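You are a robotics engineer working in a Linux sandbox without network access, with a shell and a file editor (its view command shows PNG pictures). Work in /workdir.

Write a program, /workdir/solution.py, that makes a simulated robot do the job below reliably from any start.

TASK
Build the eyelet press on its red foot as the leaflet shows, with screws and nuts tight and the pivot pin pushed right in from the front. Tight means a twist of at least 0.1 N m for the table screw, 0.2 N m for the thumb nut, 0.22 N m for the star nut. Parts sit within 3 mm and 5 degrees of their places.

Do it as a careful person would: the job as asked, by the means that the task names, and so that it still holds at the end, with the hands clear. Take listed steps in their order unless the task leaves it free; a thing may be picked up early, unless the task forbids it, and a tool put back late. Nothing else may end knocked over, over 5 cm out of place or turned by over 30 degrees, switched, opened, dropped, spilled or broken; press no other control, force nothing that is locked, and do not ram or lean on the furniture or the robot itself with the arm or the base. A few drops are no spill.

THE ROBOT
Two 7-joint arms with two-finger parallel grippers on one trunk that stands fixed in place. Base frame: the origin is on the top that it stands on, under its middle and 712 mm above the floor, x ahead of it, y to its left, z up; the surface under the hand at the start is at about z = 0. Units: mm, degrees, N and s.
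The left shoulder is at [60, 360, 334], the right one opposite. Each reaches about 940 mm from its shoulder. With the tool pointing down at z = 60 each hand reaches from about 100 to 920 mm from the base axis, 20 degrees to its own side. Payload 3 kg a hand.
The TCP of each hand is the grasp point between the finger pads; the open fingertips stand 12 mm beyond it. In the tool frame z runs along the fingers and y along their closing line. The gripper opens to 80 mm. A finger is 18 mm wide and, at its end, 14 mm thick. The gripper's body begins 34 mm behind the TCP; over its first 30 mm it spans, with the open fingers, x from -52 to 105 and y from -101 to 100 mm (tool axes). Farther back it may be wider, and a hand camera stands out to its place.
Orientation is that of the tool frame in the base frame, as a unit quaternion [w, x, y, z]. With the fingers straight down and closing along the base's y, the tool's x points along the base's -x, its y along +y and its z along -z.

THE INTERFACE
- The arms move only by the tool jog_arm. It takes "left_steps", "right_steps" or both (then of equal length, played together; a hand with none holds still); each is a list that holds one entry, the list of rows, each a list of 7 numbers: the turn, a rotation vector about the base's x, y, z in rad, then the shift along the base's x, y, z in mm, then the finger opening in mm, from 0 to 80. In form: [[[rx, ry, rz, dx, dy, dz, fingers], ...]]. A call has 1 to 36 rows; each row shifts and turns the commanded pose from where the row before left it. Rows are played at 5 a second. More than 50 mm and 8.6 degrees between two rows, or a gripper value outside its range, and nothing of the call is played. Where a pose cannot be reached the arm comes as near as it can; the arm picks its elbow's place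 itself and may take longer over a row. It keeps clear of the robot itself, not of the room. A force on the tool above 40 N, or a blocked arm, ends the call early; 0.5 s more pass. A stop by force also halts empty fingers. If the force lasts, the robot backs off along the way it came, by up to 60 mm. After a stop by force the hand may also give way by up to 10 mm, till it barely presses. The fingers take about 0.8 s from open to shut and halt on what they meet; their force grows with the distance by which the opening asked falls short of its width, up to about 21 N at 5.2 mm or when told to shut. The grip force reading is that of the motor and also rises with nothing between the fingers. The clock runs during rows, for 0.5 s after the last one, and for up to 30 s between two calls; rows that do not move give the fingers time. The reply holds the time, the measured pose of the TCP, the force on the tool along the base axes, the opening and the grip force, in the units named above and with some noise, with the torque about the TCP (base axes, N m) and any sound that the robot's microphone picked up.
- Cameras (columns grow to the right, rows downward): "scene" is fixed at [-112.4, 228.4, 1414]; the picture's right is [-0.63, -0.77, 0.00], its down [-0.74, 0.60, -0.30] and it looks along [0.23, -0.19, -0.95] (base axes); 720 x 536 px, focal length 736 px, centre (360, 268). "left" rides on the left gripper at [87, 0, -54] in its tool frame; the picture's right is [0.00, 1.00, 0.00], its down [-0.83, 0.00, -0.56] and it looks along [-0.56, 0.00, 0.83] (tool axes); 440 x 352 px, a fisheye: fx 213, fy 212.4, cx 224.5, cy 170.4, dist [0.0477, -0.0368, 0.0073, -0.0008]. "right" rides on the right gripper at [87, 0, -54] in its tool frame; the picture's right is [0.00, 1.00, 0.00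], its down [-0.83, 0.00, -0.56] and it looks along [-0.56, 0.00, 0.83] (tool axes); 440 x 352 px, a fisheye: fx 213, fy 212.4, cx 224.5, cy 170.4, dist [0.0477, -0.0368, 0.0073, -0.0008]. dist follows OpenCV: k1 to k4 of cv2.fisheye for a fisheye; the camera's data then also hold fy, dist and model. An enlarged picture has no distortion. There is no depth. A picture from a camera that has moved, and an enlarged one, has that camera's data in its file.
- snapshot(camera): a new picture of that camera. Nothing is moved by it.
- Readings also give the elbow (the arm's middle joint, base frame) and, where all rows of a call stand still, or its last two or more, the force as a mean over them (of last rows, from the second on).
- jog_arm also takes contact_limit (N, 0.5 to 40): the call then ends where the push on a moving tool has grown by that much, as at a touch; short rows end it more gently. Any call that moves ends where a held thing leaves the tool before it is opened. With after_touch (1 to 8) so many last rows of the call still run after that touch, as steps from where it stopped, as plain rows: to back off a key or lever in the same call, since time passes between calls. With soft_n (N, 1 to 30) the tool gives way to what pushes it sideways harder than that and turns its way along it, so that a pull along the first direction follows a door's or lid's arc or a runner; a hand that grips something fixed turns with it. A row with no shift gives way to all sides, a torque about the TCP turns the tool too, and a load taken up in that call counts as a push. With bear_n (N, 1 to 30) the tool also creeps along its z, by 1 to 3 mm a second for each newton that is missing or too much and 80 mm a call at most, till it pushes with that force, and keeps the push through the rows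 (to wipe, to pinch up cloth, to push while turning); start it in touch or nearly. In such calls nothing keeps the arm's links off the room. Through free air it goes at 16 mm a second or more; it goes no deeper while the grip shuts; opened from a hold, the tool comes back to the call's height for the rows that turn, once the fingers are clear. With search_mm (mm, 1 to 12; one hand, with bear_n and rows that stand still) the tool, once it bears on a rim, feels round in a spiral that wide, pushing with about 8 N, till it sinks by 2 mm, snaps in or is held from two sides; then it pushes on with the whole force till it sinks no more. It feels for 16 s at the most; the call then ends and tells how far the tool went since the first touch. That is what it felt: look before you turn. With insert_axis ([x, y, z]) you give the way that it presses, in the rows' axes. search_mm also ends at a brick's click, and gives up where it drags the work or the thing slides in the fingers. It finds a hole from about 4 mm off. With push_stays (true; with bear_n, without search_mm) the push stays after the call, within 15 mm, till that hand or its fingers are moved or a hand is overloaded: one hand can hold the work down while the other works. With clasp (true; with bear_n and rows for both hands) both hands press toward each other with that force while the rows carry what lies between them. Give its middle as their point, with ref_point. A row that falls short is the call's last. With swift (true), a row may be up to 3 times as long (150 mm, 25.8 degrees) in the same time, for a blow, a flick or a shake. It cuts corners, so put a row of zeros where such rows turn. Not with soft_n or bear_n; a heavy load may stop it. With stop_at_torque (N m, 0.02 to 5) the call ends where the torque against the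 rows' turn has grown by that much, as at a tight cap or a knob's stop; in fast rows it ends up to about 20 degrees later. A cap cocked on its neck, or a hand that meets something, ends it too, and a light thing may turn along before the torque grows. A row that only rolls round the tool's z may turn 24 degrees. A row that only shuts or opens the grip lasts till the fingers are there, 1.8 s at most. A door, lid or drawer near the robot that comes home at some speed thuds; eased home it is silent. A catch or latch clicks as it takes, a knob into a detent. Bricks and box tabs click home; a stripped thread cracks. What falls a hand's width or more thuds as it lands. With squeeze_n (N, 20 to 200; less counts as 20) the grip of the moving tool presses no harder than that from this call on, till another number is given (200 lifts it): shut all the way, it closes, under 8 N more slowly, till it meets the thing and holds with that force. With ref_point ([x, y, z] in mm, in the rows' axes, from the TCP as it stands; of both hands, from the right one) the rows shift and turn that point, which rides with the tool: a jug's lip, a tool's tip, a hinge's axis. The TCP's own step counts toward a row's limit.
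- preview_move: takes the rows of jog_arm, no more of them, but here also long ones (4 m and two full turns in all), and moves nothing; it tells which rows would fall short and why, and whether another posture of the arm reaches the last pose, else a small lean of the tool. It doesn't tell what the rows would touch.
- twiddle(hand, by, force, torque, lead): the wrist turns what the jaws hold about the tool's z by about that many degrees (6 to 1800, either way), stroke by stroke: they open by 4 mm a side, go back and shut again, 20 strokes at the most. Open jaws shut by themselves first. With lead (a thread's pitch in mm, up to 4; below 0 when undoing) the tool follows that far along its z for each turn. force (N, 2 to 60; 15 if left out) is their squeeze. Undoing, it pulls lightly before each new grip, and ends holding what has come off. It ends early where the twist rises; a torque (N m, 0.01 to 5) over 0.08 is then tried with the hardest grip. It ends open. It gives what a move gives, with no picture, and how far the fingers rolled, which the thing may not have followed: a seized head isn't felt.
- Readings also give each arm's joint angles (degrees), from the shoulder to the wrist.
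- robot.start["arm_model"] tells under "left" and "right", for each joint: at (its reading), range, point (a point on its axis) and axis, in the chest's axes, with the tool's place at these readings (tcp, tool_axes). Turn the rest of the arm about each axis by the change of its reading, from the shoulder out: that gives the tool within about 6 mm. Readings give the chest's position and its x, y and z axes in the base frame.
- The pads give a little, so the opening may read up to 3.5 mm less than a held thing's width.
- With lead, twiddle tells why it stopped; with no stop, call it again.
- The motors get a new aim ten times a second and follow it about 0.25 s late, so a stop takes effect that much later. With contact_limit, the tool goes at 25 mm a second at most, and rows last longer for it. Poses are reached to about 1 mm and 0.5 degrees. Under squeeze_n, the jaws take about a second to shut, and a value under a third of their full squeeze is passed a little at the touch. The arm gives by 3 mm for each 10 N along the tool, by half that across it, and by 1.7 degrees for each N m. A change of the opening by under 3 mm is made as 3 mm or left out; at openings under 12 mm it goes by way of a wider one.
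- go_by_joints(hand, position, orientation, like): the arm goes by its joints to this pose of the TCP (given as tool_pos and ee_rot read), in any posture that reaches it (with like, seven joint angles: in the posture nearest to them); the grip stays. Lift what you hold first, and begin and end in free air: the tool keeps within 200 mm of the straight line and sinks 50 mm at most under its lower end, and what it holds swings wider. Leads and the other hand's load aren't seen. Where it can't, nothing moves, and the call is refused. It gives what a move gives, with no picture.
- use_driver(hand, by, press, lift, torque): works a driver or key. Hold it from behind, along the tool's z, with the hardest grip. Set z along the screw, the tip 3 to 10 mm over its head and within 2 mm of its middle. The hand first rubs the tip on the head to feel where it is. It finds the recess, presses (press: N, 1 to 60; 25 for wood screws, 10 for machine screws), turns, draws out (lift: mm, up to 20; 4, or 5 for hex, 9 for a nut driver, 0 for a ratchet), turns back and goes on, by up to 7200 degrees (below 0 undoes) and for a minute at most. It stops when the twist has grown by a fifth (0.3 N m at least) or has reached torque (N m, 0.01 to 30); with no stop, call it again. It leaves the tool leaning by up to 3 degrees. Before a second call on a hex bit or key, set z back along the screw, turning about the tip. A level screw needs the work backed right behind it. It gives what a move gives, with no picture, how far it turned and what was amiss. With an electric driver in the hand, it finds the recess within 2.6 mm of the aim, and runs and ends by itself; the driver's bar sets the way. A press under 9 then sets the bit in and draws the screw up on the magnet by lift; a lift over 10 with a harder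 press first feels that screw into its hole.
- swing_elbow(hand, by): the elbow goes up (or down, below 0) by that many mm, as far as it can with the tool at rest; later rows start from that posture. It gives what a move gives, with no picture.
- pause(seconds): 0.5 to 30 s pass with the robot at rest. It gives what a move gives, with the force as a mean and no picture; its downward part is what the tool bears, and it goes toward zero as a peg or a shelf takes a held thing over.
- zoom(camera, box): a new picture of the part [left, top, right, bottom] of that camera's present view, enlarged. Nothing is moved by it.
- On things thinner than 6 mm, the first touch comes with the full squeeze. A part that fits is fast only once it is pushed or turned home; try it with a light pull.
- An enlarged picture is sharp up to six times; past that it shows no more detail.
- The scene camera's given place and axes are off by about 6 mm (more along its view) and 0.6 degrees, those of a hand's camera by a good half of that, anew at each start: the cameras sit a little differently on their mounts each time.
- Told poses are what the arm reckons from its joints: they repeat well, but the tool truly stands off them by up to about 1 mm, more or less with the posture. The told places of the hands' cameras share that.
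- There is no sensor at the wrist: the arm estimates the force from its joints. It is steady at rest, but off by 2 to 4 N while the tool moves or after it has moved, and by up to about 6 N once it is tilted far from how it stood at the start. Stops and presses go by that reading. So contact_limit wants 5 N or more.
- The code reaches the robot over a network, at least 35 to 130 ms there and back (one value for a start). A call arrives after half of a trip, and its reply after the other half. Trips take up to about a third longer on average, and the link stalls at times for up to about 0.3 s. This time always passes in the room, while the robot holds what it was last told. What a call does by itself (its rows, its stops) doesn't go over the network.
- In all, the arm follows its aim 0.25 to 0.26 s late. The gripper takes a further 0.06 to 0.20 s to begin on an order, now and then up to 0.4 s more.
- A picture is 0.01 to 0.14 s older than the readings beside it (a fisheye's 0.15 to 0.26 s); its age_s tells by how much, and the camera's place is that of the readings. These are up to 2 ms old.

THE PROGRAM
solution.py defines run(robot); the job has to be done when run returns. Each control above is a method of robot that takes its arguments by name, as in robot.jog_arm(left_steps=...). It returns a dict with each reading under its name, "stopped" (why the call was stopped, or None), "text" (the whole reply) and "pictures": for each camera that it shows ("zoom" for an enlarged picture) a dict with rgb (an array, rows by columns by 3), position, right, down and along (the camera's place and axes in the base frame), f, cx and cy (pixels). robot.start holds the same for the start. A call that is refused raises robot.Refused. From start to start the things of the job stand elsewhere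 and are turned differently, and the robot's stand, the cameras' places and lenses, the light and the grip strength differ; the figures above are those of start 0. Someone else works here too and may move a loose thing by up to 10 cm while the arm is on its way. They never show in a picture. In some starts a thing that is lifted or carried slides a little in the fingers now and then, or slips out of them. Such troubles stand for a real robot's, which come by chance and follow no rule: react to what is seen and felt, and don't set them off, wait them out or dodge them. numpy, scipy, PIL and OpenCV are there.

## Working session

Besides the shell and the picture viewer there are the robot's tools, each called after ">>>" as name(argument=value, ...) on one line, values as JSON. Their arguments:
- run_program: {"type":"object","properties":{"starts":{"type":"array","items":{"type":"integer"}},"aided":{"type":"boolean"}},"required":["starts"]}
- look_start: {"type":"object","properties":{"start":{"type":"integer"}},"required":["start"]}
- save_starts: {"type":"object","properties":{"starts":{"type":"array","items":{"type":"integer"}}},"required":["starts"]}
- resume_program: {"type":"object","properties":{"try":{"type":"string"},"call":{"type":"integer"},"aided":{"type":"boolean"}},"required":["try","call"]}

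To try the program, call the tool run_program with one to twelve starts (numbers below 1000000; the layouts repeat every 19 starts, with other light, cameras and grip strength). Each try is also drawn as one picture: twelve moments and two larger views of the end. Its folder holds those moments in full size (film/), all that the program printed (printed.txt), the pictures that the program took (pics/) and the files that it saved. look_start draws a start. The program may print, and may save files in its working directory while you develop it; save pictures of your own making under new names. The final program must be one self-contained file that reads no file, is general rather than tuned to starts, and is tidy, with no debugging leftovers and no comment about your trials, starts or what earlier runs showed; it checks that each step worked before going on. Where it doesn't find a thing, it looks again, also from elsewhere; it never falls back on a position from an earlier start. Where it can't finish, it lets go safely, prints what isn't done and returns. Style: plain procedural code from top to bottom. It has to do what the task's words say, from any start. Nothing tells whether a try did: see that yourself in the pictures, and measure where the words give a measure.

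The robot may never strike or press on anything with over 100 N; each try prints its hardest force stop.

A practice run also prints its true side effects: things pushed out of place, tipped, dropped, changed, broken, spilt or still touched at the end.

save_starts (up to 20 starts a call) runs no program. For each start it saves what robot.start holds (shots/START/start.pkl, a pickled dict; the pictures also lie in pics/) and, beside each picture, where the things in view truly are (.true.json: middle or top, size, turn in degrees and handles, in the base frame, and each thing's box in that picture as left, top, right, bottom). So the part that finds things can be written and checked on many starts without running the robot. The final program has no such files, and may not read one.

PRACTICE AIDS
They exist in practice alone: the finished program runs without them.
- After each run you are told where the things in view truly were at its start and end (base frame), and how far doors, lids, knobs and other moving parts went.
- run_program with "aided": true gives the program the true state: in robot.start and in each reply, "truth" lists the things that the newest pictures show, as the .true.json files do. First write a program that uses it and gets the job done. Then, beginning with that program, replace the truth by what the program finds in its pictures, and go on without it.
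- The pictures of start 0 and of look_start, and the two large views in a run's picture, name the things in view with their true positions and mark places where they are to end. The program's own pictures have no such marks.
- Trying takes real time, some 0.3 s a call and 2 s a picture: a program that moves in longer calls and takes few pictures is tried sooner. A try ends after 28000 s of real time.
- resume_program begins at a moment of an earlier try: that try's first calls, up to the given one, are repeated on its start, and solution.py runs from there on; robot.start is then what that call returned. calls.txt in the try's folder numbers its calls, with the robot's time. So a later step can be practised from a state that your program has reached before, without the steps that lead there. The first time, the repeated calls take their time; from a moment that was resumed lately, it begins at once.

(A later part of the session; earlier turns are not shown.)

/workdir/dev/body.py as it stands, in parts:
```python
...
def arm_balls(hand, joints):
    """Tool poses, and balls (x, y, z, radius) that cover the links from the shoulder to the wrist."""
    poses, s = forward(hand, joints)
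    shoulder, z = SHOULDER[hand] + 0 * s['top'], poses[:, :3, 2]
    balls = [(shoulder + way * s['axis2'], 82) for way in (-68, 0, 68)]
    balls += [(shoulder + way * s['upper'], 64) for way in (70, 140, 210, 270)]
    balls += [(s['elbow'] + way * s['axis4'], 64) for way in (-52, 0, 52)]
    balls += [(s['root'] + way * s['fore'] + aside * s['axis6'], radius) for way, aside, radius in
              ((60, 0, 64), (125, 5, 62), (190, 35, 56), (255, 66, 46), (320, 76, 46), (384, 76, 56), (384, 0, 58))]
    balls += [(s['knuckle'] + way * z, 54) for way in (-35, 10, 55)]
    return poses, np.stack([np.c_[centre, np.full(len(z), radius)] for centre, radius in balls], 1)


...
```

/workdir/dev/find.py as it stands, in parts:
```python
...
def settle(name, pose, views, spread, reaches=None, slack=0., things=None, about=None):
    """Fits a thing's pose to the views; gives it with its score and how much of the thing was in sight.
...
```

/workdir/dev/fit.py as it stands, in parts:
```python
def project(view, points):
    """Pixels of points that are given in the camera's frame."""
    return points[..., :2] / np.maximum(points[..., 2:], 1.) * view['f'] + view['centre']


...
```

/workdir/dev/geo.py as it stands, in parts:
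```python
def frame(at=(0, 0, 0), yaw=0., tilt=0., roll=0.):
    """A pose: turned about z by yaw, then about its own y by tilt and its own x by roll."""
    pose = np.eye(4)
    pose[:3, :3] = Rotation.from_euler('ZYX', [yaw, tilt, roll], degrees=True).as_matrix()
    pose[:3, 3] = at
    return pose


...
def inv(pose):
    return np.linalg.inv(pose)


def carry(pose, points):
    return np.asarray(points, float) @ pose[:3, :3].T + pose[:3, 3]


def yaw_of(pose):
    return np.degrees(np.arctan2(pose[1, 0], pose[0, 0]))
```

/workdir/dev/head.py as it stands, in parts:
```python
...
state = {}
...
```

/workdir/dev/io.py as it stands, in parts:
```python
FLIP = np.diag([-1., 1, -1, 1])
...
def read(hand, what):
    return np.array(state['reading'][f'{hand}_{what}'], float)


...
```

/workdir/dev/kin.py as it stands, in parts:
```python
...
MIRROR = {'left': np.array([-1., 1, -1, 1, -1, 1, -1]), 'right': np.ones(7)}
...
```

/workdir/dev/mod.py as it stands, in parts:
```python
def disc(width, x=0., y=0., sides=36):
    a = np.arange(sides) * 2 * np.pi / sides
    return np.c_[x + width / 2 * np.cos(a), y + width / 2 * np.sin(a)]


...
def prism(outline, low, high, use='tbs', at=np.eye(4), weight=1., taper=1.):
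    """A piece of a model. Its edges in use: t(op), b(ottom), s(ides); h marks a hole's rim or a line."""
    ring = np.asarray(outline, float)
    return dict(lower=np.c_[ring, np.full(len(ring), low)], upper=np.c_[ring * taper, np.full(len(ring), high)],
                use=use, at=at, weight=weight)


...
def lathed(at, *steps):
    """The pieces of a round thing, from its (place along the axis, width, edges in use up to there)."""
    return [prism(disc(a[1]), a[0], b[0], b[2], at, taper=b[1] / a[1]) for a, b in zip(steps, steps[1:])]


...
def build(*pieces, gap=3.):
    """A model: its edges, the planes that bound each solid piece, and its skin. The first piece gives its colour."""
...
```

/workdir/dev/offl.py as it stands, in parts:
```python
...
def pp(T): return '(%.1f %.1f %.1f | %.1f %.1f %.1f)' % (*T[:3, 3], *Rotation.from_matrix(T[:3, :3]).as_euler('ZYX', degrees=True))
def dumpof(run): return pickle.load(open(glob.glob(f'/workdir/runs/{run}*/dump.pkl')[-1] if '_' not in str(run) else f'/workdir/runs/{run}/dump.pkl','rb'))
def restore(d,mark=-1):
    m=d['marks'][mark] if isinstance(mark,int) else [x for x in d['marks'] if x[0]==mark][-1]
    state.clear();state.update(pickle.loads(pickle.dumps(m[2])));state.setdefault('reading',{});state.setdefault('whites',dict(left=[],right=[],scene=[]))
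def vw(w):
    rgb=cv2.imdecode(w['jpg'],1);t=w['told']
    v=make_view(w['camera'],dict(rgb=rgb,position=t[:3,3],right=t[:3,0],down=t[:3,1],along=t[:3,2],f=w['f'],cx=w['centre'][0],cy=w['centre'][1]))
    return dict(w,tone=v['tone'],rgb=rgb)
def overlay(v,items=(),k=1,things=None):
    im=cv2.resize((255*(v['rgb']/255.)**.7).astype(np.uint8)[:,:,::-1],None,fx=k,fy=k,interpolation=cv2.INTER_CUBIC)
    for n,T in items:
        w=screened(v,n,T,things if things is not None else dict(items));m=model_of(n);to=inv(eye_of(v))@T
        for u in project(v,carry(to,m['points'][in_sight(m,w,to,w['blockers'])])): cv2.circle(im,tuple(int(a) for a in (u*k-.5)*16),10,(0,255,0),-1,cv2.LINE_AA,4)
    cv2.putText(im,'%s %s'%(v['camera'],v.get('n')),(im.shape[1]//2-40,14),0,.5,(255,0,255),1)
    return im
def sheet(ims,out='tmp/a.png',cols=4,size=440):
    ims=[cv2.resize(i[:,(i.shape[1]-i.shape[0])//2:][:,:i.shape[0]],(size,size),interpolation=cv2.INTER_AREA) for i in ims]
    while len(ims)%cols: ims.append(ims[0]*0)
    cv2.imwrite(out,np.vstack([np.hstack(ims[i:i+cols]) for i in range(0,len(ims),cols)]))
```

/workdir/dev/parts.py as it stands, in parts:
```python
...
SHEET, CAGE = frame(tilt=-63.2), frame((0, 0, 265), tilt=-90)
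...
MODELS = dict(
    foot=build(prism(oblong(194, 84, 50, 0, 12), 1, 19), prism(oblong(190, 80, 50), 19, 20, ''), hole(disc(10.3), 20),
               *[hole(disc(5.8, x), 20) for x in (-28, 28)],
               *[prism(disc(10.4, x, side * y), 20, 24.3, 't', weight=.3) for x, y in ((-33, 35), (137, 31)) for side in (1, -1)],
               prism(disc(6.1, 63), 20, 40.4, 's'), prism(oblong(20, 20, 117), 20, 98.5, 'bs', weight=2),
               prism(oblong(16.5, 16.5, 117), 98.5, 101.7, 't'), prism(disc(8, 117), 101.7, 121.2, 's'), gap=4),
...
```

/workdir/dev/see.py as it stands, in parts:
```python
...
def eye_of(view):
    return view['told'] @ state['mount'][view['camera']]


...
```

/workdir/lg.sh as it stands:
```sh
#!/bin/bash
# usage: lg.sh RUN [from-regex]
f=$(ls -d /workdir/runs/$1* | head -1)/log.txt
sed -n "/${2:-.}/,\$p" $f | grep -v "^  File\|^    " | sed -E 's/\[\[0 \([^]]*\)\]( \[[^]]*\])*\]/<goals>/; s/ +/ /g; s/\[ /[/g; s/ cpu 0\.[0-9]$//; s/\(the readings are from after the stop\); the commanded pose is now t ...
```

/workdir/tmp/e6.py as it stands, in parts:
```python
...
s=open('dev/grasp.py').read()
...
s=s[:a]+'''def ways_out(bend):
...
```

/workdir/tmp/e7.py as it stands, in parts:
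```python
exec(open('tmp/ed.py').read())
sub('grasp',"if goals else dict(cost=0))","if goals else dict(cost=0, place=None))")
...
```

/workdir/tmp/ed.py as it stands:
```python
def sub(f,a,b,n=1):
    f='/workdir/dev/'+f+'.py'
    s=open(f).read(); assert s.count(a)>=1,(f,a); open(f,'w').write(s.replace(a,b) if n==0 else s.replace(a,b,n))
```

View /workdir/tmp/a.png

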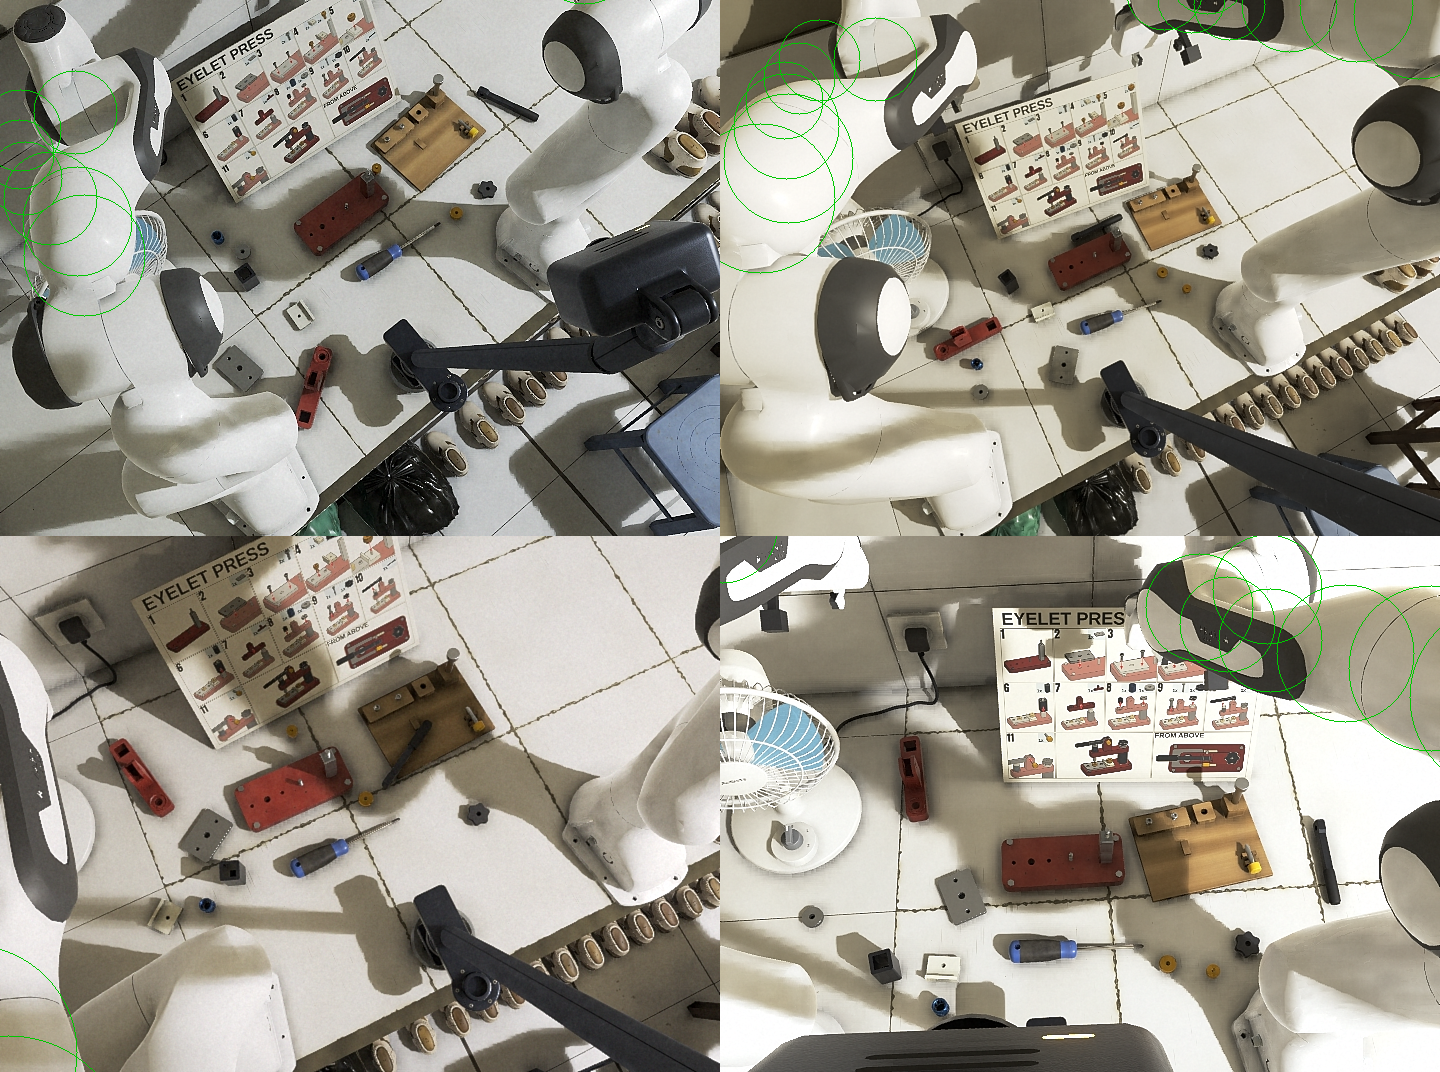

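```bash
cd /workdir && cp -r dev dev_old4 && python - <<'E'
exec(open('tmp/ed.py').read())
sub('body',"aside * s['axis6']","aside * MIRROR[hand][0] * s['axis6']")
E
cat > tmp/q.py <<'E'
exec(open('dev/offl.py').read())
d=dumpof('036_start43');restore(d)
F=frame((440,348,0),10)@frame((12,0,0))
ims=[overlay(vw(d['views'][n]),[('fan',F)],2) for n in (19,32,46,60,74)]
sheet(ims[1:],cols=2,size=760)
E
python tmp/q.py
```

```text
(no output)
```

View /workdir/tmp/a.png

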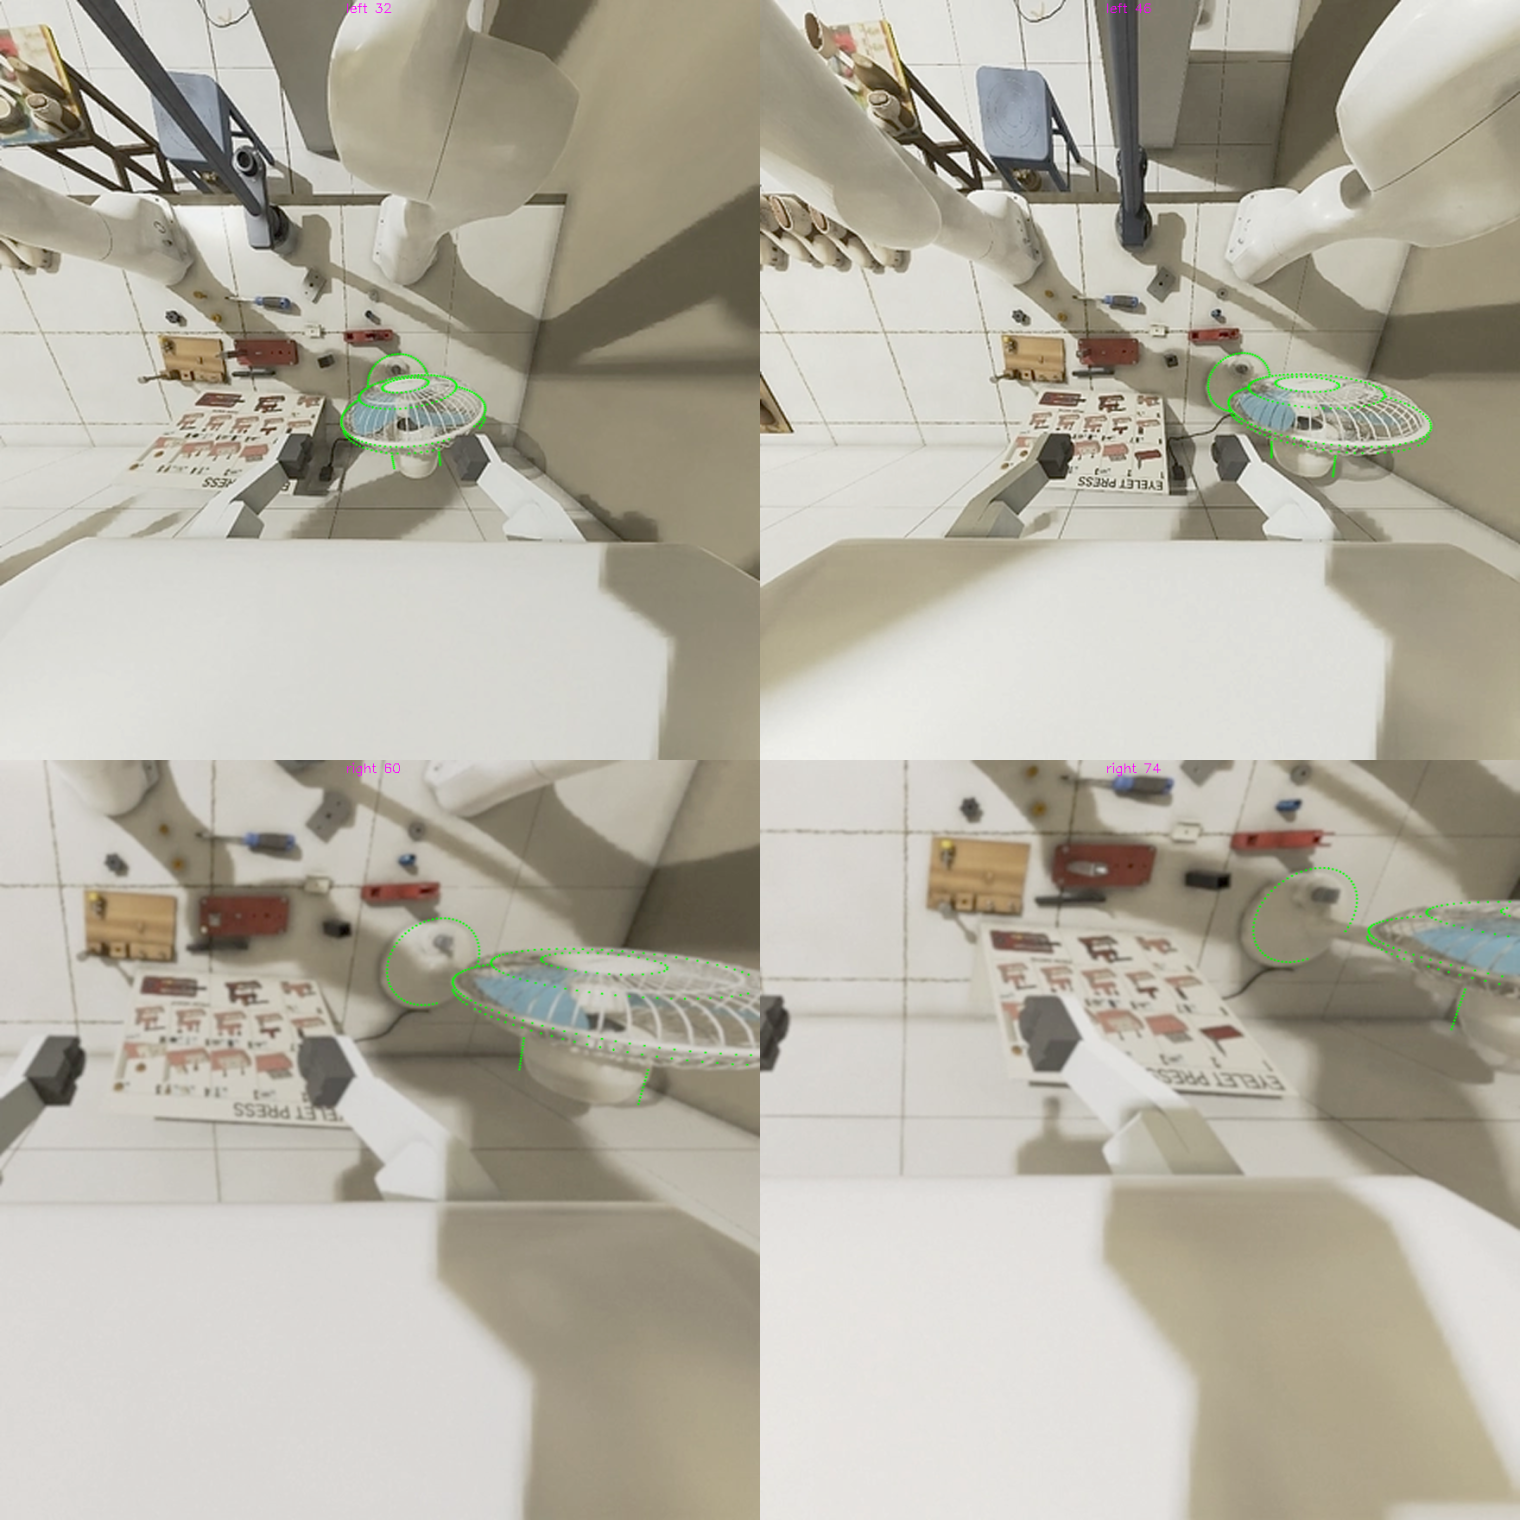

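```bash
cd /workdir && cat > tmp/q.py <<'E'
exec(open('dev/offl.py').read())
Y={0:348,1:448,5:348,7:348,10:448,12:348,16:548,17:148,13:348,11:448,6:348}
A=MODELS['fan']
B=build(prism(disc(40, 10, -75), 40, 42, '', CAGE),
              *lathed(CAGE, (-5, 200, ''), (28, 268, '')), prism(disc(268),28,38,'t',CAGE,3), *lathed(CAGE,(38, 268, 'tb'), (73, 185, 't'), (81, 90, 't')),
              prism(disc(100), -110, -5, '', CAGE), prism(disc(205, -10), 0, 22, 't'),
              prism(disc(60, 40), 22, 220, ''), prism(disc(70, -62), 22, 55, ''), gap=12)
for run in ['036_start%d'%s for s in (38,39,43,45,48,50,54,55)]+['034_start11','034_start13','034_start6']:
    d=dumpof(run);restore(d,0);L=int(run.split('start')[1])%19
    wide=[vw(w) for w in d['views'][:90] if w['aim'][2]==130]
    T=frame((440,Y[L],0),10)@frame((12,0,0));F=state['things']['fan'];out=[]
    def err(P): return '%2.0f'%np.linalg.norm(carry(P,[[-35,134,0],[-35,-134,0]])-carry(T,[[-35,134,0],[-35,-134,0]]),axis=1).max()
    for M in (A,B):
        MODELS['fan']=M;t=time.time()
        R=[settle('fan',F@frame((-35,0,0),y)@frame((35,0,0)),wide,(10,.1,.01,3),(8,5,3,2),1.5,{}) for y in (-10,-5,0,5,10)]
        b=max(R,key=lambda r:r[1]);out+=[err(b[0]),'%.2f'%b[1],'yaw %.0f'%yaw_of(b[0]),'%.1fs'%(time.time()-t)]
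    print(run,err(F),out)
E
python tmp/q.py
```

```text
036_start38  7 [' 7', '0.37', 'yaw 10', '0.5s', ' 9', '0.40', 'yaw 12', '0.4s']
036_start39  9 ['10', '0.40', 'yaw 6', '0.5s', '15', '0.44', 'yaw 4', '0.4s']
036_start43 27 [' 5', '0.36', 'yaw 10', '0.5s', ' 4', '0.42', 'yaw 10', '0.4s']
036_start45  6 [' 3', '0.38', 'yaw 11', '0.5s', ' 4', '0.44', 'yaw 11', '0.4s']
036_start48 11 ['19', '0.42', 'yaw 2', '0.5s', '18', '0.43', 'yaw 3', '0.4s']
036_start50  5 ['15', '0.35', 'yaw 4', '0.5s', ' 4', '0.43', 'yaw 9', '0.4s']
036_start54 17 ['16', '0.44', 'yaw 5', '0.4s', ' 6', '0.47', 'yaw 9', '0.3s']
036_start55 13 [' 5', '0.36', 'yaw 9', '0.7s', ' 4', '0.37', 'yaw 9', '0.6s']
034_start11 16 ['14', '0.43', 'yaw 4', '0.5s', '13', '0.43', 'yaw 5', '0.4s']
034_start13 19 ['18', '0.37', 'yaw 5', '0.5s', ' 8', '0.37', 'yaw 10', '0.4s']
034_start6 17 ['14', '0.41', 'yaw 5', '0.5s', ' 8', '0.46', 'yaw 12', '0.4s']
```

```bash
cd /workdir && W=200 ./lg.sh 036_start38 "MARK held anvil" | head -14;  W=200 ./lg.sh 036_start55 "MARK held guide" | head -14; W=200 ./lg.sh 036_start54 "MARK run_down star" | grep -v "fit [a-z]* \[[0-9]*, [0-9]*, [0-9]*, " | head -60
```

```text
[655 948s] MARK held anvil
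[658 951s] fit anvil [183] hold d [0.23 0.06 -0.14] [-0.03 0.48 -0. ] score 0.61 sight 0.45
[659 956s] bring left <24> [(0.0 0 0.0 | 0 0.0 0)] 26.50 -> <left tilt 0 cost 1 0 wait -45 at (334.4 -34.9 40.6 | -90.0 0.1 0) top [334. -35. 167.]>
[662 958s] fit anvil [185] hold d [0.18 0.04 -0.3 ] [-0. 0.19 -0. ] score 0.54 sight 0.45
[662 958s] fit anvil [184, 185] hold d [-0.2 0.06 -0.01] [0.01 -0.01 0. ] score 0.68 sight 0.89
[663 958s] fit foot [184, 185, 186] d [0.06 -0.47 0.03] [0. -0. 0.01] score 0.55 sight 0.43
[669 965s] aim left anvil (0.0 0 0.0 | 0 0 0) [-0. -0. -1.] -> (334.4 -35.2 40.6 | 90.0 -0.1 -180.0)
[670 967s] > jog_arm stopped in row 9 (left hand): the force on the tool changed by as much as was asked; the commanded pose now lies on the row's line, as far along as the tool got
[670 967s] push_home left anvil (334.4 -35.2 40.6 | 90.0 -0.1 -180.0) [-0. -0. -1.] RAISED TypeError("advance() got an unexpected keyword argument 'soft_n'")
[670 967s] Traceback (most recent call last):
TypeError: advance() got an unexpected keyword argument 'soft_n'

[670 967s] MARK end
[670 967s] real 1192 cpu 76
[1257 1746s] MARK held guide
[1261 1751s] fit guide [500] hold d [-0.41 0.12 0.7 ] [-0. 0.29 -0.02] score 0.71 sight 0.62
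[1262 1757s] bring right <goals> [(0.0 0 0.0 | 0 0.0 0)] 26.50 -> <right tilt 30 cost 9 0 wait 0 at (334.2 -284.8 36.8 | 90.6 29.7 0) top [381. -238. 163.]>
[1265 1758s] fit guide [502] hold d [-0.36 0.06 0.89] [0.01 -0.47 -0.03] score 0.72 sight 0.62
[1265 1758s] fit guide [501, 502] hold d [-0.13 0.23 0.02] [-0.04 -0.04 0.02] score 0.71 sight 1.25
[1266 1758s] fit foot [501, 502, 503] d [-0.45 0.14 -0.01] [0. 0. -0.03] score 0.45 sight 0.29
[1272 1766s] aim right guide (0.0 0 0.0 | 0 0 0.0) [-0. -0. -1.] -> (334.0 -284.8 36.8 | -89.4 -29.7 -180.0)
[1273 1769s] > jog_arm stopped in row 11 (right hand): the force on the tool changed by as much as was asked; the commanded pose now lies on the row's line, as far along as the tool got
[1273 1769s] push_home right guide (334.0 -284.8 36.8 | -89.4 -29.7 -180.0) [-0. -0. -1.] RAISED TypeError("advance() got an unexpected keyword argument 'soft_n'")
[1273 1769s] Traceback (most recent call last):
TypeError: advance() got an unexpected keyword argument 'soft_n'

[1273 1769s] MARK end
[1273 1769s] real 2043 cpu 271
[4995 3768s] MARK run_down star
[4995 3768s] plan_move lever <dict> <goals> [(0.0 0 0.0 | 0 0.0 0)] 31.00 None 36 -> <right tilt 0 cost 7 7 wait -45 at (306.5 -87.6 24.6 | -59.7 -0.3 -0.2) top [306. -88. 170.]> cpu 4.3
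[5000 3782s] fit lever [3422] d [0.78 -0.79 -0. ] [0. 0. 0.04] score 0.50 sight 1.00
[5002 3788s] fit lever [3423] d [-0.54 0.27 -0.01] [0. 0. 0.29] score 0.56 sight 1.00
[5002 3788s] fit lever [3422, 3423] d [0.46 -0.21 -1.29] [0.1 0.13 -0.29] score 0.59 sight 2.00
[5011 3800s] fit lever [3424] hold d [0.08 -0.09 0.04] [0. -0.04 -0.03] score 0.59 sight 0.37
[5013 3804s] > jog_arm stopped in row 6 (right hand): the held thing left the tool; the commanded pose is now the measured one
[5013 3804s] take lever <right tilt 0 cost 7 7 wait -45 at (306.5 -87.6 24.6 | -59.7 -0.3 -0.2) top [306. -88. 170.]> RAISED Blocked('the right hand was stopped: stopped in row 6 (right hand): the hel
[5013 3804s] TROUBLE mount lever the right hand was stopped: stopped in row 6 (right hand): the held thing left the tool; the commanded pose is now the measured one
[5013 3804s] MARK trouble
[5016 3810s] fit lever [3425] d [-2.75 -2.57 0. ] [0. -0. 0.91] score 0.17 sight 1.00
[5107 3847s] fit collar [3431, 3449, 3462] d [0. -0.01 -0. ] [0. -0. -0.] score 0.56 sight 1.00
[5107 3847s] found anvil MISSING 0.30 0.24 0.21 0.16
[5107 3847s] found lever MISSING 0.37 0.34 0.33 0.21
[5191 3894s] found anvil MISSING 0.32 0.28 0.26 0.16
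[5191 3894s] found lever MISSING 0.36 0.26 0.23 0.09
[5277 3936s] found anvil MISSING 0.29 0.25 0.23 0.15
[5277 3936s] found lever MISSING 0.38 0.29 0.22 0.21
[5277 3936s] refresh RAISED Trouble('not found: anvil, lever')
[5277 3936s] TROUBLE mount lever not found: anvil, lever
[5277 3936s] MARK trouble
[5365 3982s] fit collar [3651, 3669, 3682] d [-0.03 -0.01 -0. ] [0. -0. -0.] score 0.55 sight 1.00
[5365 3982s] found anvil MISSING 0.38 0.18 0.15 0.10
[5365 3982s] found lever MISSING 0.35 0.34 0.33 0.29
[5449 4028s] found anvil (415.2 25.3 -2.0 | 0 0 0) 0.42* 0.28 0.15 0.14
[5449 4028s] found lever MISSING 0.33 0.30 0.23 0.09
[5535 4069s] found lever MISSING 0.33 0.33 0.26 0.23
[5535 4069s] refresh RAISED Trouble('not found: lever')
[5535 4069s] TROUBLE mount lever not found: lever
[5535 4069s] MARK trouble
[5623 4113s] fit collar [3871, 3889, 3902] d [-0.04 -0.02 -0. ] [0. -0. -0.] score 0.54 sight 1.00
[5623 4113s] found anvil MISSING 0.26 0.22 0.21 0.15
[5623 4113s] found lever MISSING 0.38 0.31 0.29 0.23
[5707 4159s] found anvil MISSING 0.31 0.31 0.19 0.16
[5707 4159s] found lever MISSING 0.40 0.36 0.25 0.10
[5793 4203s] found anvil MISSING 0.31 0.22 0.17 0.15
[5793 4203s] found lever MISSING 0.35 0.29 0.28 0.18
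[5793 4203s] refresh RAISED Trouble('not found: anvil, lever')
[5793 4203s] TROUBLE mount lever not found: anvil, lever
[5793 4203s] MARK trouble
[5881 4248s] fit collar [4091, 4109, 4122] d [-0.03 -0.07 -0. ] [0. -0. -0.] score 0.56 sight 1.00
[5881 4248s] found anvil MISSING 0.26 0.21 0.19 0.10
[5881 4248s] found lever MISSING 0.35 0.33 0.32 0.25
[5965 4296s] found anvil MISSING 0.35 0.33 0.27 0.10
[5965 4296s] found lever (255.3 -54.2 17.1 | 124.6 -0.3 -0.3) 0.41* 0.39 0.26 0.09
[6051 4336s] found anvil MISSING 0.33 0.28 0.27 0.11
[6051 4336s] refresh RAISED Trouble('not found: anvil')
[6051 4336s] TROUBLE mount lever not found: anvil
[6051 4336s] MARK trouble
[6139 4370s] fit collar [4311, 4329, 4342] d [-0.04 0.04 -0. ] [0. -0. -0.] score 0.52 sight 1.00
[6139 4370s] found anvil MISSING 0.37 0.29 0.19 0.18
[6223 4406s] found anvil (413.3 26.5 0.3 | 0 0 0) 0.42* 0.32 0.30 0.14
[6223 4406s] refresh -> None cpu 12.1
[6223 4406s] plan_move lever <dict> <goals> [(0.0 0 0.0 | 0 0.0 0)] 31.00 None 36 -> <right tilt 0 cost 10 10 wait -45 at (289.4 -103.6 22.7 | -55.4 0.3 0.3) top [344. -49. 164.]> cpu 6.2
[6229 4423s] fit lever [4451] d [1.94 0.33 0. ] [-0. -0. -1.77] score 0.28 sight 1.00
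[6231 4430s] fit lever [4452] d [3.13 1.25 0. ] [-0. -0. -0.82] score 0.39 sight 1.00
[6231 4430s] fit lever [4451, 4452] d [0.7 1.48 -0.59] [-0.55 -0.39 -0.86] score 0.29 sight 2.00
[6240 4443s] fit lever [4453] hold d [0.22 0.16 0.03] [0. -0.03 0.14] score 0.34 sight 0.68
[6242 4451s] take lever <right tilt 0 cost 10 10 wait -45 at (289.4 -103.6 22.7 | -55.4 0.3 0.3) top [344. -49. 164.]> -> None
[6242 4451s] MARK held lever
```

```bash
cd /workdir && W=150 ./lg.sh 036_start45 "MARK mount thumb" | grep -v "height" | sed -n '1,200p' | awk '/MARK run_down thumb/{print;exit}{print}' | sed -E 's/^\[[0-9]+ [0-9]+s\] //; s/> jog_arm stopped in row ([0-9]+).*/STOP\1/; s/ False//; s/stroke //' | tr '\n' ';' ; echo; echo; W=150 ./lg.sh 036_start48 "MARK held screw2" | awk '/MARK run_down screw2/{print;exit}{print}' | grep -v "fit [a-z]* \[[0-9]*, [0-9]*, [0-9]*, " | sed -E 's/^\[[0-9]+ [0-9]+s\] //; s/> jog_arm stopped in row ([0-9]+).*/STOP\1/; s/ False//; s/stroke //' | tr '\n' ';'; echo; grep -h "passed its limit" runs/036_start4[58]/log.txt runs/036_start54/log.txt | cut -c1-170
```

```text
MARK mount thumb;<right tilt 0 cost 7 0 wait -45 at (333.8 -98.3 52.5 | 119.7 0 0) top [334. -98. 157.]>;fit foot [292, 293] d [-0.25 0.26 -0. ] [-0. 0. 0.09] score 0.61 sight 0.81;fit thumb [294] hold d [-0.16 0.26 0.01] [-0. 0. 0.] score 0.57 sight 1.00;70 0.26 24.5;70 0.14 24.8;71 0.20 24.8;70 0.26 24.5;fit thumb [295] hold d [-0.12 0.17 0.35] [-0. -0. 0.] score 0.59 sight 1.00;70 0.08 24.8;70 0.16 24.8;70 0.19 24.5;70 0.10 24.8;fit thumb [296] hold d [-0.07 0.15 0.18] [-0. 0. 0.] score 0.49 sight 1.00;70 0.13 24.8;70 0.14 24.5;70 0.21 24.8;70 0.10 24.8;fit thumb [297] hold d [-0.13 0.24 -0.33] [-0. 0. 0.] score 0.56 sight 1.00;70 0.20 24.5;70 0.18 24.8;70 0.10 24.8;70 0.22 24.5;fit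 thumb [298] hold d [-0.01 0.12 -0.27] [-0. 0. 0.] score 0.54 sight 1.00;70 0.00 24.8;70 0.01 24.8;71 0.10 24.5;71 0.11 24.8;fit thumb [299] hold d [-0.13 0.25 0.44] [-0. 0. 0.] score 0.58 sight 1.00;70 0.07 24.8;71 0.10 24.5;70 0.17 24.8;70 0.12 24.8;fit thumb [300] hold d [0.01 0.12 -0.83] [-0. 0. -0.] score 0.55 sight 1.00;STOP8;72 0.13 24.5 True;STOP5;58 0.11 24.8 True;STOP4;47 0.10 24.5 True;fit thumb [301] hold d [-0.06 0.19 -1.95] [-0. 0. 0.] score 0.58 sight 1.00;MARK run_down thumb;

MARK held screw2;fit screw2 [111] hold d [0.01 -0.07 0.12] [0.02 0.11 0. ] score 0.44 sight 0.45;bring left <24> [(0.0 0 0.0 | 0 0.0 0)] 25.00 -> <left tilt -0 cost 1 0 wait -45 at (333.9 36.8 43.5 | -120.2 -0.1 0) top [334. 37. 168.]>;fit screw2 [113] hold d [-0.04 0.13 -0.05] [-0.04 -0.05 -0. ] score 0.50 sight 0.45;fit screw2 [112, 113] hold d [-0.05 0.24 -0. ] [-0.07 -0. -0. ] score 0.50 sight 0.99;fit foot [112, 113, 114] d [0.36 0.07 0. ] [0. 0. 0.19] score 0.40 sight 0.26;aim left screw2 (0.0 0 0 | -30.0 0 0.0) [-0. -0. -1.] -> (334.2 37.0 43.5 | 60.0 0.1 -179.9);STOP10;push_home left screw2 (334.2 37.0 43.5 | 60.0 0.1 -179.9) [-0. -0. -1.] -> True;left -0.0029767905169393316;fit screw2 [115, 116] d [0.5 0.47 0.01] [0.1 0.08 0.01] score 0.63 sight 1.17;MARK mount screw2;<left tilt 0 cost 3 0 wait -45 at (333.9 36.7 41.0 | -30.2 0 0) top [334. 37. 166.]>;fit foot [117, 118] d [1. 0.49 0.01] [0. -0. 0.04] score 0.59 sight 0.42;STOP12;fit screw2 [119] hold d [0.17 -0.06 1.02] [0. 0. -0.] score 0.36 sight 0.55;120 0.08 9.5;height 5.7;120 0.00 9.5;STOP6;height 5.4;STOP6;88 0.14 9.5 True;height 5.1;STOP6;76 0.02 9.9 True;fit screw2 [120] hold d [0.09 -0.04 -0.23] [0. 0. -0.] score 0.38 sight 0.52;height 4.7;STOP5;61 0.13 9.5 True;height 4.5;fit screw2 [121] hold d [0.08 -0.02 1.32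] [0. 0. -0.] score 0.31 sight 0.46;TROUBLE run_down screw2 the screw2 did not go down its thread;MARK trouble;refresh -> None cpu 5.3;<left tilt 0 cost 3 0 wait -45 at (333.9 36.7 41.0 | -30.2 0 0) top [334. 37. 166.]>;fit foot [198, 199] d [0.88 0.42 0.01] [0. -0. 0.02] score 0.58 sight 0.43;STOP11;fit screw2 [200] hold d [0.1 -0.05 -0.75] [0. 0. -0.] score 0.46 sight 0.48;120 0.14 9.9;height 3.9;120 0.06 9.5;height 3.6;120 0.02 9.5;height 3.3;120 0.04 9.5;fit screw2 [201] hold d [0.12 -0.06 0.17] [0. 0. -0.] score 0.42 sight 0.46;height 3.1;120 0.16 9.5;height 2.8;121 -0.05 9.5;height 2.4;120 0.01 9.5;height 2.1;120 0.13 9.5;fit screw2 [202] hold d [0.02 0.03 0.35] [-0. 0. 0.] score 0.43 sight 0.46;height 2.1;120 0.08 9.5;height 1.8;120 0.07 9.5;height 1.4;120 0.08 9.5;height 1.1;120 0.06 9.5;fit screw2 [203] hold d [0.2 -0.12 -0.31] [0. 0. -0.] score 0.39 sight 0.46;height 0.5;120 0.10 9.5;height 0.1;120 0.02 8.8;height -0.2;120 -0.01 9.2;height -0.5;120 0.10 9.2;height -0.9;120 -0.06 9.2;height -1.2;fit screw2 [204] hold d [0.19 -0.15 -1.93] [0. 0. -0.] score 0.42 sight 0.46;MARK run_down screw2;
[263 359s]   > jog_arm stopped in row 6 (left hand): the force on the tool passed its limit at 40 N (the readings are from after the stop); the commanded pose is now the 
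[266 364s]   > jog_arm stopped in row 6 (left hand): the force on the tool passed its limit at 40 N (the readings are from after the stop); the commanded pose is now the 
[271 371s]   > jog_arm stopped in row 6 (left hand): the force on the tool passed its limit at 40 N (the readings are from after the stop); the commanded pose is now the 
[277 378s]   > jog_arm stopped in row 5 (left hand): the force on the tool passed its limit at 40 N (the readings are from after the stop); the commanded pose is now the 
[496 674s]   > jog_arm stopped in row 7 (right hand): the force on the tool passed its limit at 40 N (the readings are from after the stop); the commanded pose is now the
[500 685s]   > jog_arm stopped in row 1 (right hand): the force on the tool passed its limit at 57 N (the readings are from after the stop); the commanded pose is now the
```

```bash
cd /workdir && sed -n '84,106p' runs/036_start48/log.txt | cut -c1-130; echo; grep -n "" runs/036_start54/log.txt | sed -n '/^[0-9]*:\[47[0-9] /,/^[0-9]*:\[51[0-9] /p' | cut -c1-190 | sed -E 's/ +/ /g' | head -40; for s in 43 48 54; do W=150 ./lg.sh 036_start$s "MARK mount thumb" | awk '/MARK run_down thumb/{exit}{print}' | grep "stroke\|stopped" | sed -E 's/^\[[0-9]+ [0-9]+s\] //; s/> jog_arm stopped in row ([0-9]+).*/STOP\1/; s/ [0-9.]+ False//; s/stroke (70|71|69) //' | tr '\n' ' '; echo; done
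```

```text
[234 310s] left -0.0029767905169393316
[239 319s]    fit screw2 [115, 116]  d [0.5  0.47 0.01] [0.1  0.08 0.01] score 0.63 sight 1.17
[239 319s] MARK mount screw2
[239 319s] <left tilt 0 cost 3 0 wait -45 at (333.9 36.7 41.0 | -30.2 0.0 -0.0) top [334.  37. 166.]>
[245 332s]    fit foot [117, 118]  d [1.   0.49 0.01] [ 0.   -0.    0.04] score 0.59 sight 0.42
[247 337s]   > jog_arm stopped in row 12 (left hand): the force on the tool changed by as much as was asked; the commanded pose no
[254 345s]    fit screw2 [119] hold d [ 0.17 -0.06  1.02] [ 0.  0. -0.] score 0.36 sight 0.55
[256 348s]    stroke 120 0.08 9.5 False
[259 353s]    height 5.7
[261 356s]    stroke 120 0.00 9.5 False
[263 359s]   > jog_arm stopped in row 6 (left hand): the force on the tool passed its limit at 40 N (the readings are from after t
[264 361s]    height 5.4
[266 364s]   > jog_arm stopped in row 6 (left hand): the force on the tool passed its limit at 40 N (the readings are from after t
[266 364s]    stroke 88 0.14 9.5 True
[269 368s]    height 5.1
[271 371s]   > jog_arm stopped in row 6 (left hand): the force on the tool passed its limit at 40 N (the readings are from after t
[271 371s]    stroke 76 0.02 9.9 True
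[275 376s]    fit screw2 [120] hold d [ 0.09 -0.04 -0.23] [ 0.  0. -0.] score 0.38 sight 0.52
[275 376s]    height 4.7
[277 378s]   > jog_arm stopped in row 5 (left hand): the force on the tool passed its limit at 40 N (the readings are from after t
[277 378s]    stroke 61 0.13 9.5 True
[280 382s]    height 4.5
[281 382s]    fit screw2 [121] hold d [ 0.08 -0.02  1.32] [ 0.  0. -0.] score 0.31 sight 0.46

141:[478 648s] fit foot [198, 199] d [-1.16 0.03 0.01] [0. 0. 0.23] score 0.46 sight 0.50
142:[485 659s] > jog_arm stopped in row 12 (right hand): the force on the tool changed by as much as was asked; the commanded pose now lies on the row's line, as far along as the tool got
143:[492 666s] fit screw1 [200] hold d [ 0.04 -0.02 0.38] [ 0. 0. -0.] score 0.40 sight 0.55
144:[494 671s] stroke 240 0.25 9.0 False
145:[496 674s] > jog_arm stopped in row 7 (right hand): the force on the tool passed its limit at 40 N (the readings are from after the stop); the commanded pose is now the measured one
146:[497 679s] height 4.7
147:[499 684s] stroke 240 0.15 9.5 False
148:[500 685s] > jog_arm stopped in row 1 (right hand): the force on the tool passed its limit at 57 N (the readings are from after the stop); the commanded pose is now the measured one
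149:[502 689s] height 4.0
150:[504 694s] stroke 240 -0.09 9.5 False
151:[507 700s] height 3.4
152:[509 704s] stroke 240 -0.07 9.5 False
153:[513 710s] fit screw1 [201] hold d [0.07 0.01 0.07] [-0. 0. -0.] score 0.39 sight 0.47
-0.13 -0.26 -0.06 -0.11 0.02 -0.20 -0.01 -0.07 -0.13 -0.06 -0.08 -0.09 0.04 -0.01 -0.16 0.05 0.00 0.08 -0.05 -0.01 0.04 -0.06 0.13 -0.13 0.14 STOP4 stroke 50 -0.10 24.2 True -0.19 -0.02 0.11 0.07 STOP8 0.32 24.0 True STOP3 stroke 43 0.19 24.4 True STOP2 stroke 35 0.13 24.6 True 
-0.06 -0.10 -0.09 -0.34 -0.18 -0.13 -0.05 -0.04 -0.09 -0.12 -0.26 -0.10 -0.20 -0.06 -0.14 -0.12 -0.04 -0.16 -0.21 -0.08 -0.19 -0.20 -0.16 -0.06 STOP12 stroke 89 1.67 24.5 True -0.20 -0.25 0.04 -0.10 -0.17 STOP8 stroke 64 -0.03 24.1 True STOP3 stroke 39 0.10 24.1 True STOP2 stroke 37 0.20 24.1 True 
0.03 -0.06 -0.09 -0.04 0.11 0.00 0.02 -0.12 -0.01 -0.09 -0.10 0.00 0.04 -0.07 0.00 -0.03 -0.07 0.01 -0.04 -0.01 -0.11 -0.02 -0.05 -0.04 0.05 0.07 -0.04 -0.05 -0.05 0.05 STOP14 stroke 94 0.77 24.6 True STOP2 stroke 36 0.19 24.4 True STOP2 stroke 35 0.32 24.4 True 
```

```bash
cd /workdir && cat > tmp/q.py <<'E'
exec(open('dev/offl.py').read())
for s in (38,43,45,48,50,54,55):
    d=dumpof('036_start%d'%s);restore(d);last=None;out=[]
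    for f in d['fits']:
        if f[0] in ('screw1','screw2') and len(f[1])==1:
            w=d['views'][f[1][0]];T=w['told']@inv(state['lens'][w['camera']]['place'])
            if 39<T[2,3]<43 and (f[0]!=last or f[5]-c>40): out.append('%s %s %d %s'%(f[0],w['camera'],f[5],pp(T@FLIP)[1:].split(' ',2)[2]))
            if 39<T[2,3]<43: last=f[0];c=f[5]
    print(s,out)
    print('   thumb',['%.1f'%(f[3][2,3]-30) for f in d['fits'] if f[0]=='thumb' and len(f[1])==1 and 28<f[3][2,3]<37 and abs(f[3][0,3]-334)<5])
    print('   star',['%.1f'%(f[3][2,3]-110) for f in d['fits'] if f[0]=='star' and len(f[1])==1 and 100<f[3][2,3]<119 and abs(f[3][0,3]-334)<5])
E
python tmp/q.py
```

```text
38 ['screw2 left 260 40.9 | -29.9 -0.2 -0.0)', 'screw1 left 389 41.1 | 24.7 0.0 -0.2)']
   thumb []
   star []
43 ['screw2 left 268 42.3 | -29.8 0.4 0.3)', 'screw1 left 396 41.7 | -15.0 -0.1 0.1)']
   thumb ['5.5', '5.2', '3.8', '3.3', '2.4', '2.3', '1.0', '0.4', '-0.2', '-0.1']
   star ['7.8', '7.2', '4.8', '2.9', '2.2', '0.3', '0.1']
45 ['screw2 left 382 41.1 | -30.4 -0.3 -0.1)', 'screw1 right 518 41.4 | -105.3 -0.0 0.3)']
   thumb ['5.0', '4.6', '4.0', '2.9', '1.8', '1.5', '-0.1', '0.0']
   star ['7.4', '5.6', '4.3', '2.6', '0.7', '-0.3', '-0.3']
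48 ['screw2 left 254 41.6 | -30.2 0.0 -0.0)', 'screw2 left 392 41.5 | -30.1 0.2 -0.1)', 'screw1 right 509 41.3 | -115.2 0.2 -0.2)']
   thumb ['5.5', '4.7', '3.8', '4.3', '2.4', '1.5', '0.6', '-0.5', '-0.7', '-0.6']
   star ['7.8', '5.7', '4.7', '3.0', '1.3', '0.2', '0.3']
50 ['screw2 left 275 41.5 | -29.8 0.2 0.2)']
   thumb []
   star []
54 ['screw2 left 354 42.3 | -30.3 -0.1 -0.2)', 'screw1 right 492 40.8 | -155.3 0.1 0.1)']
   thumb ['5.0', '4.5', '3.7', '2.8', '2.3', '1.5', '0.6', '0.0', '-0.6', '-0.6']
   star ['7.5', '5.9', '4.4', '1.8', '0.8', '-0.0', '0.0']
55 ['screw2 left 313 41.0 | -29.5 0.2 -0.1)', 'screw1 left 441 41.4 | 25.4 0.0 -0.2)']
   thumb []
   star []
```

```bash
cd /workdir && grep -n "found anvil" runs/036_start54/log.txt | head -2; W=200 ./lg.sh 036_start54 "MARK put_back driver" | head -6; cat > tmp/q.py <<'E'
exec(open('dev/offl.py').read())
d=dumpof('036_start54');restore(d,0)
def crop(n,p,r=40):
    v=vw(d['views'][n]);c=carry(inv(eye_of(v)),p);u=project(v,c);h=int(r*v['f']/c[2])
    if (u<0).any() or (u>v['size']).any(): return None
    im=cv2.getRectSubPix(v['rgb'][:,:,::-1].copy(),(2*h,2*h),tuple(map(float,u)));im=cv2.resize(im,(260,260),interpolation=cv2.INTER_CUBIC);cv2.putText(im,'%d c%d'%(n,v['call']),(5,15),0,.5,(255,0,255),1);return im
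A=state['things']['anvil'][:3,3]+[0,0,15]
ims=[(n,crop(n,A)) for n in range(0,260)];ims=[i for n,i in ims if i is not None]
ims=ims[::max(1,len(ims)//16)][:17]+ims[-1:]
ims+=[crop(n,np.array([290,-100,20.]),90) for n in (3422,3425,4451,4452,4453)]
sheet(ims,cols=6,size=260)
E
python tmp/q.py
```

```text
26:[133 93s]    found anvil (424.9 77.1 6.8 | -0.0 -0.0 0.0) 0.44* 0.30 0.25 0.16
250:[832 1111s]    found anvil MISSING 0.32 0.29 0.19 0.09
[734 1047s] MARK put_back driver
[734 1047s] plan_move anvil <dict> <24> [(0.0 0 0.0 | 0 0.0 0)] 26.50 None 36 -> <right tilt 0 cost 1 1 wait -45 at (424.9 77.1 33.5 | 45.0 0 0) top [425. 77. 178.]> cpu 8.4
[738 1061s] fit anvil [250] d [2.42 -0.3 -0. ] [0. 0. 0.] score 0.75 sight 1.00
[739 1067s] > jog_arm heard: thud
[740 1067s] fit anvil [251] d [2.4 1.34 0.01] [-0. 0. -0.] score 0.02 sight 1.00
[740 1067s] take anvil <right tilt 0 cost 1 1 wait -45 at (424.9 77.1 33.5 | 45.0 0 0) top [425. 77. 178.]> RAISED Trouble('the anvil is not where it was')
```

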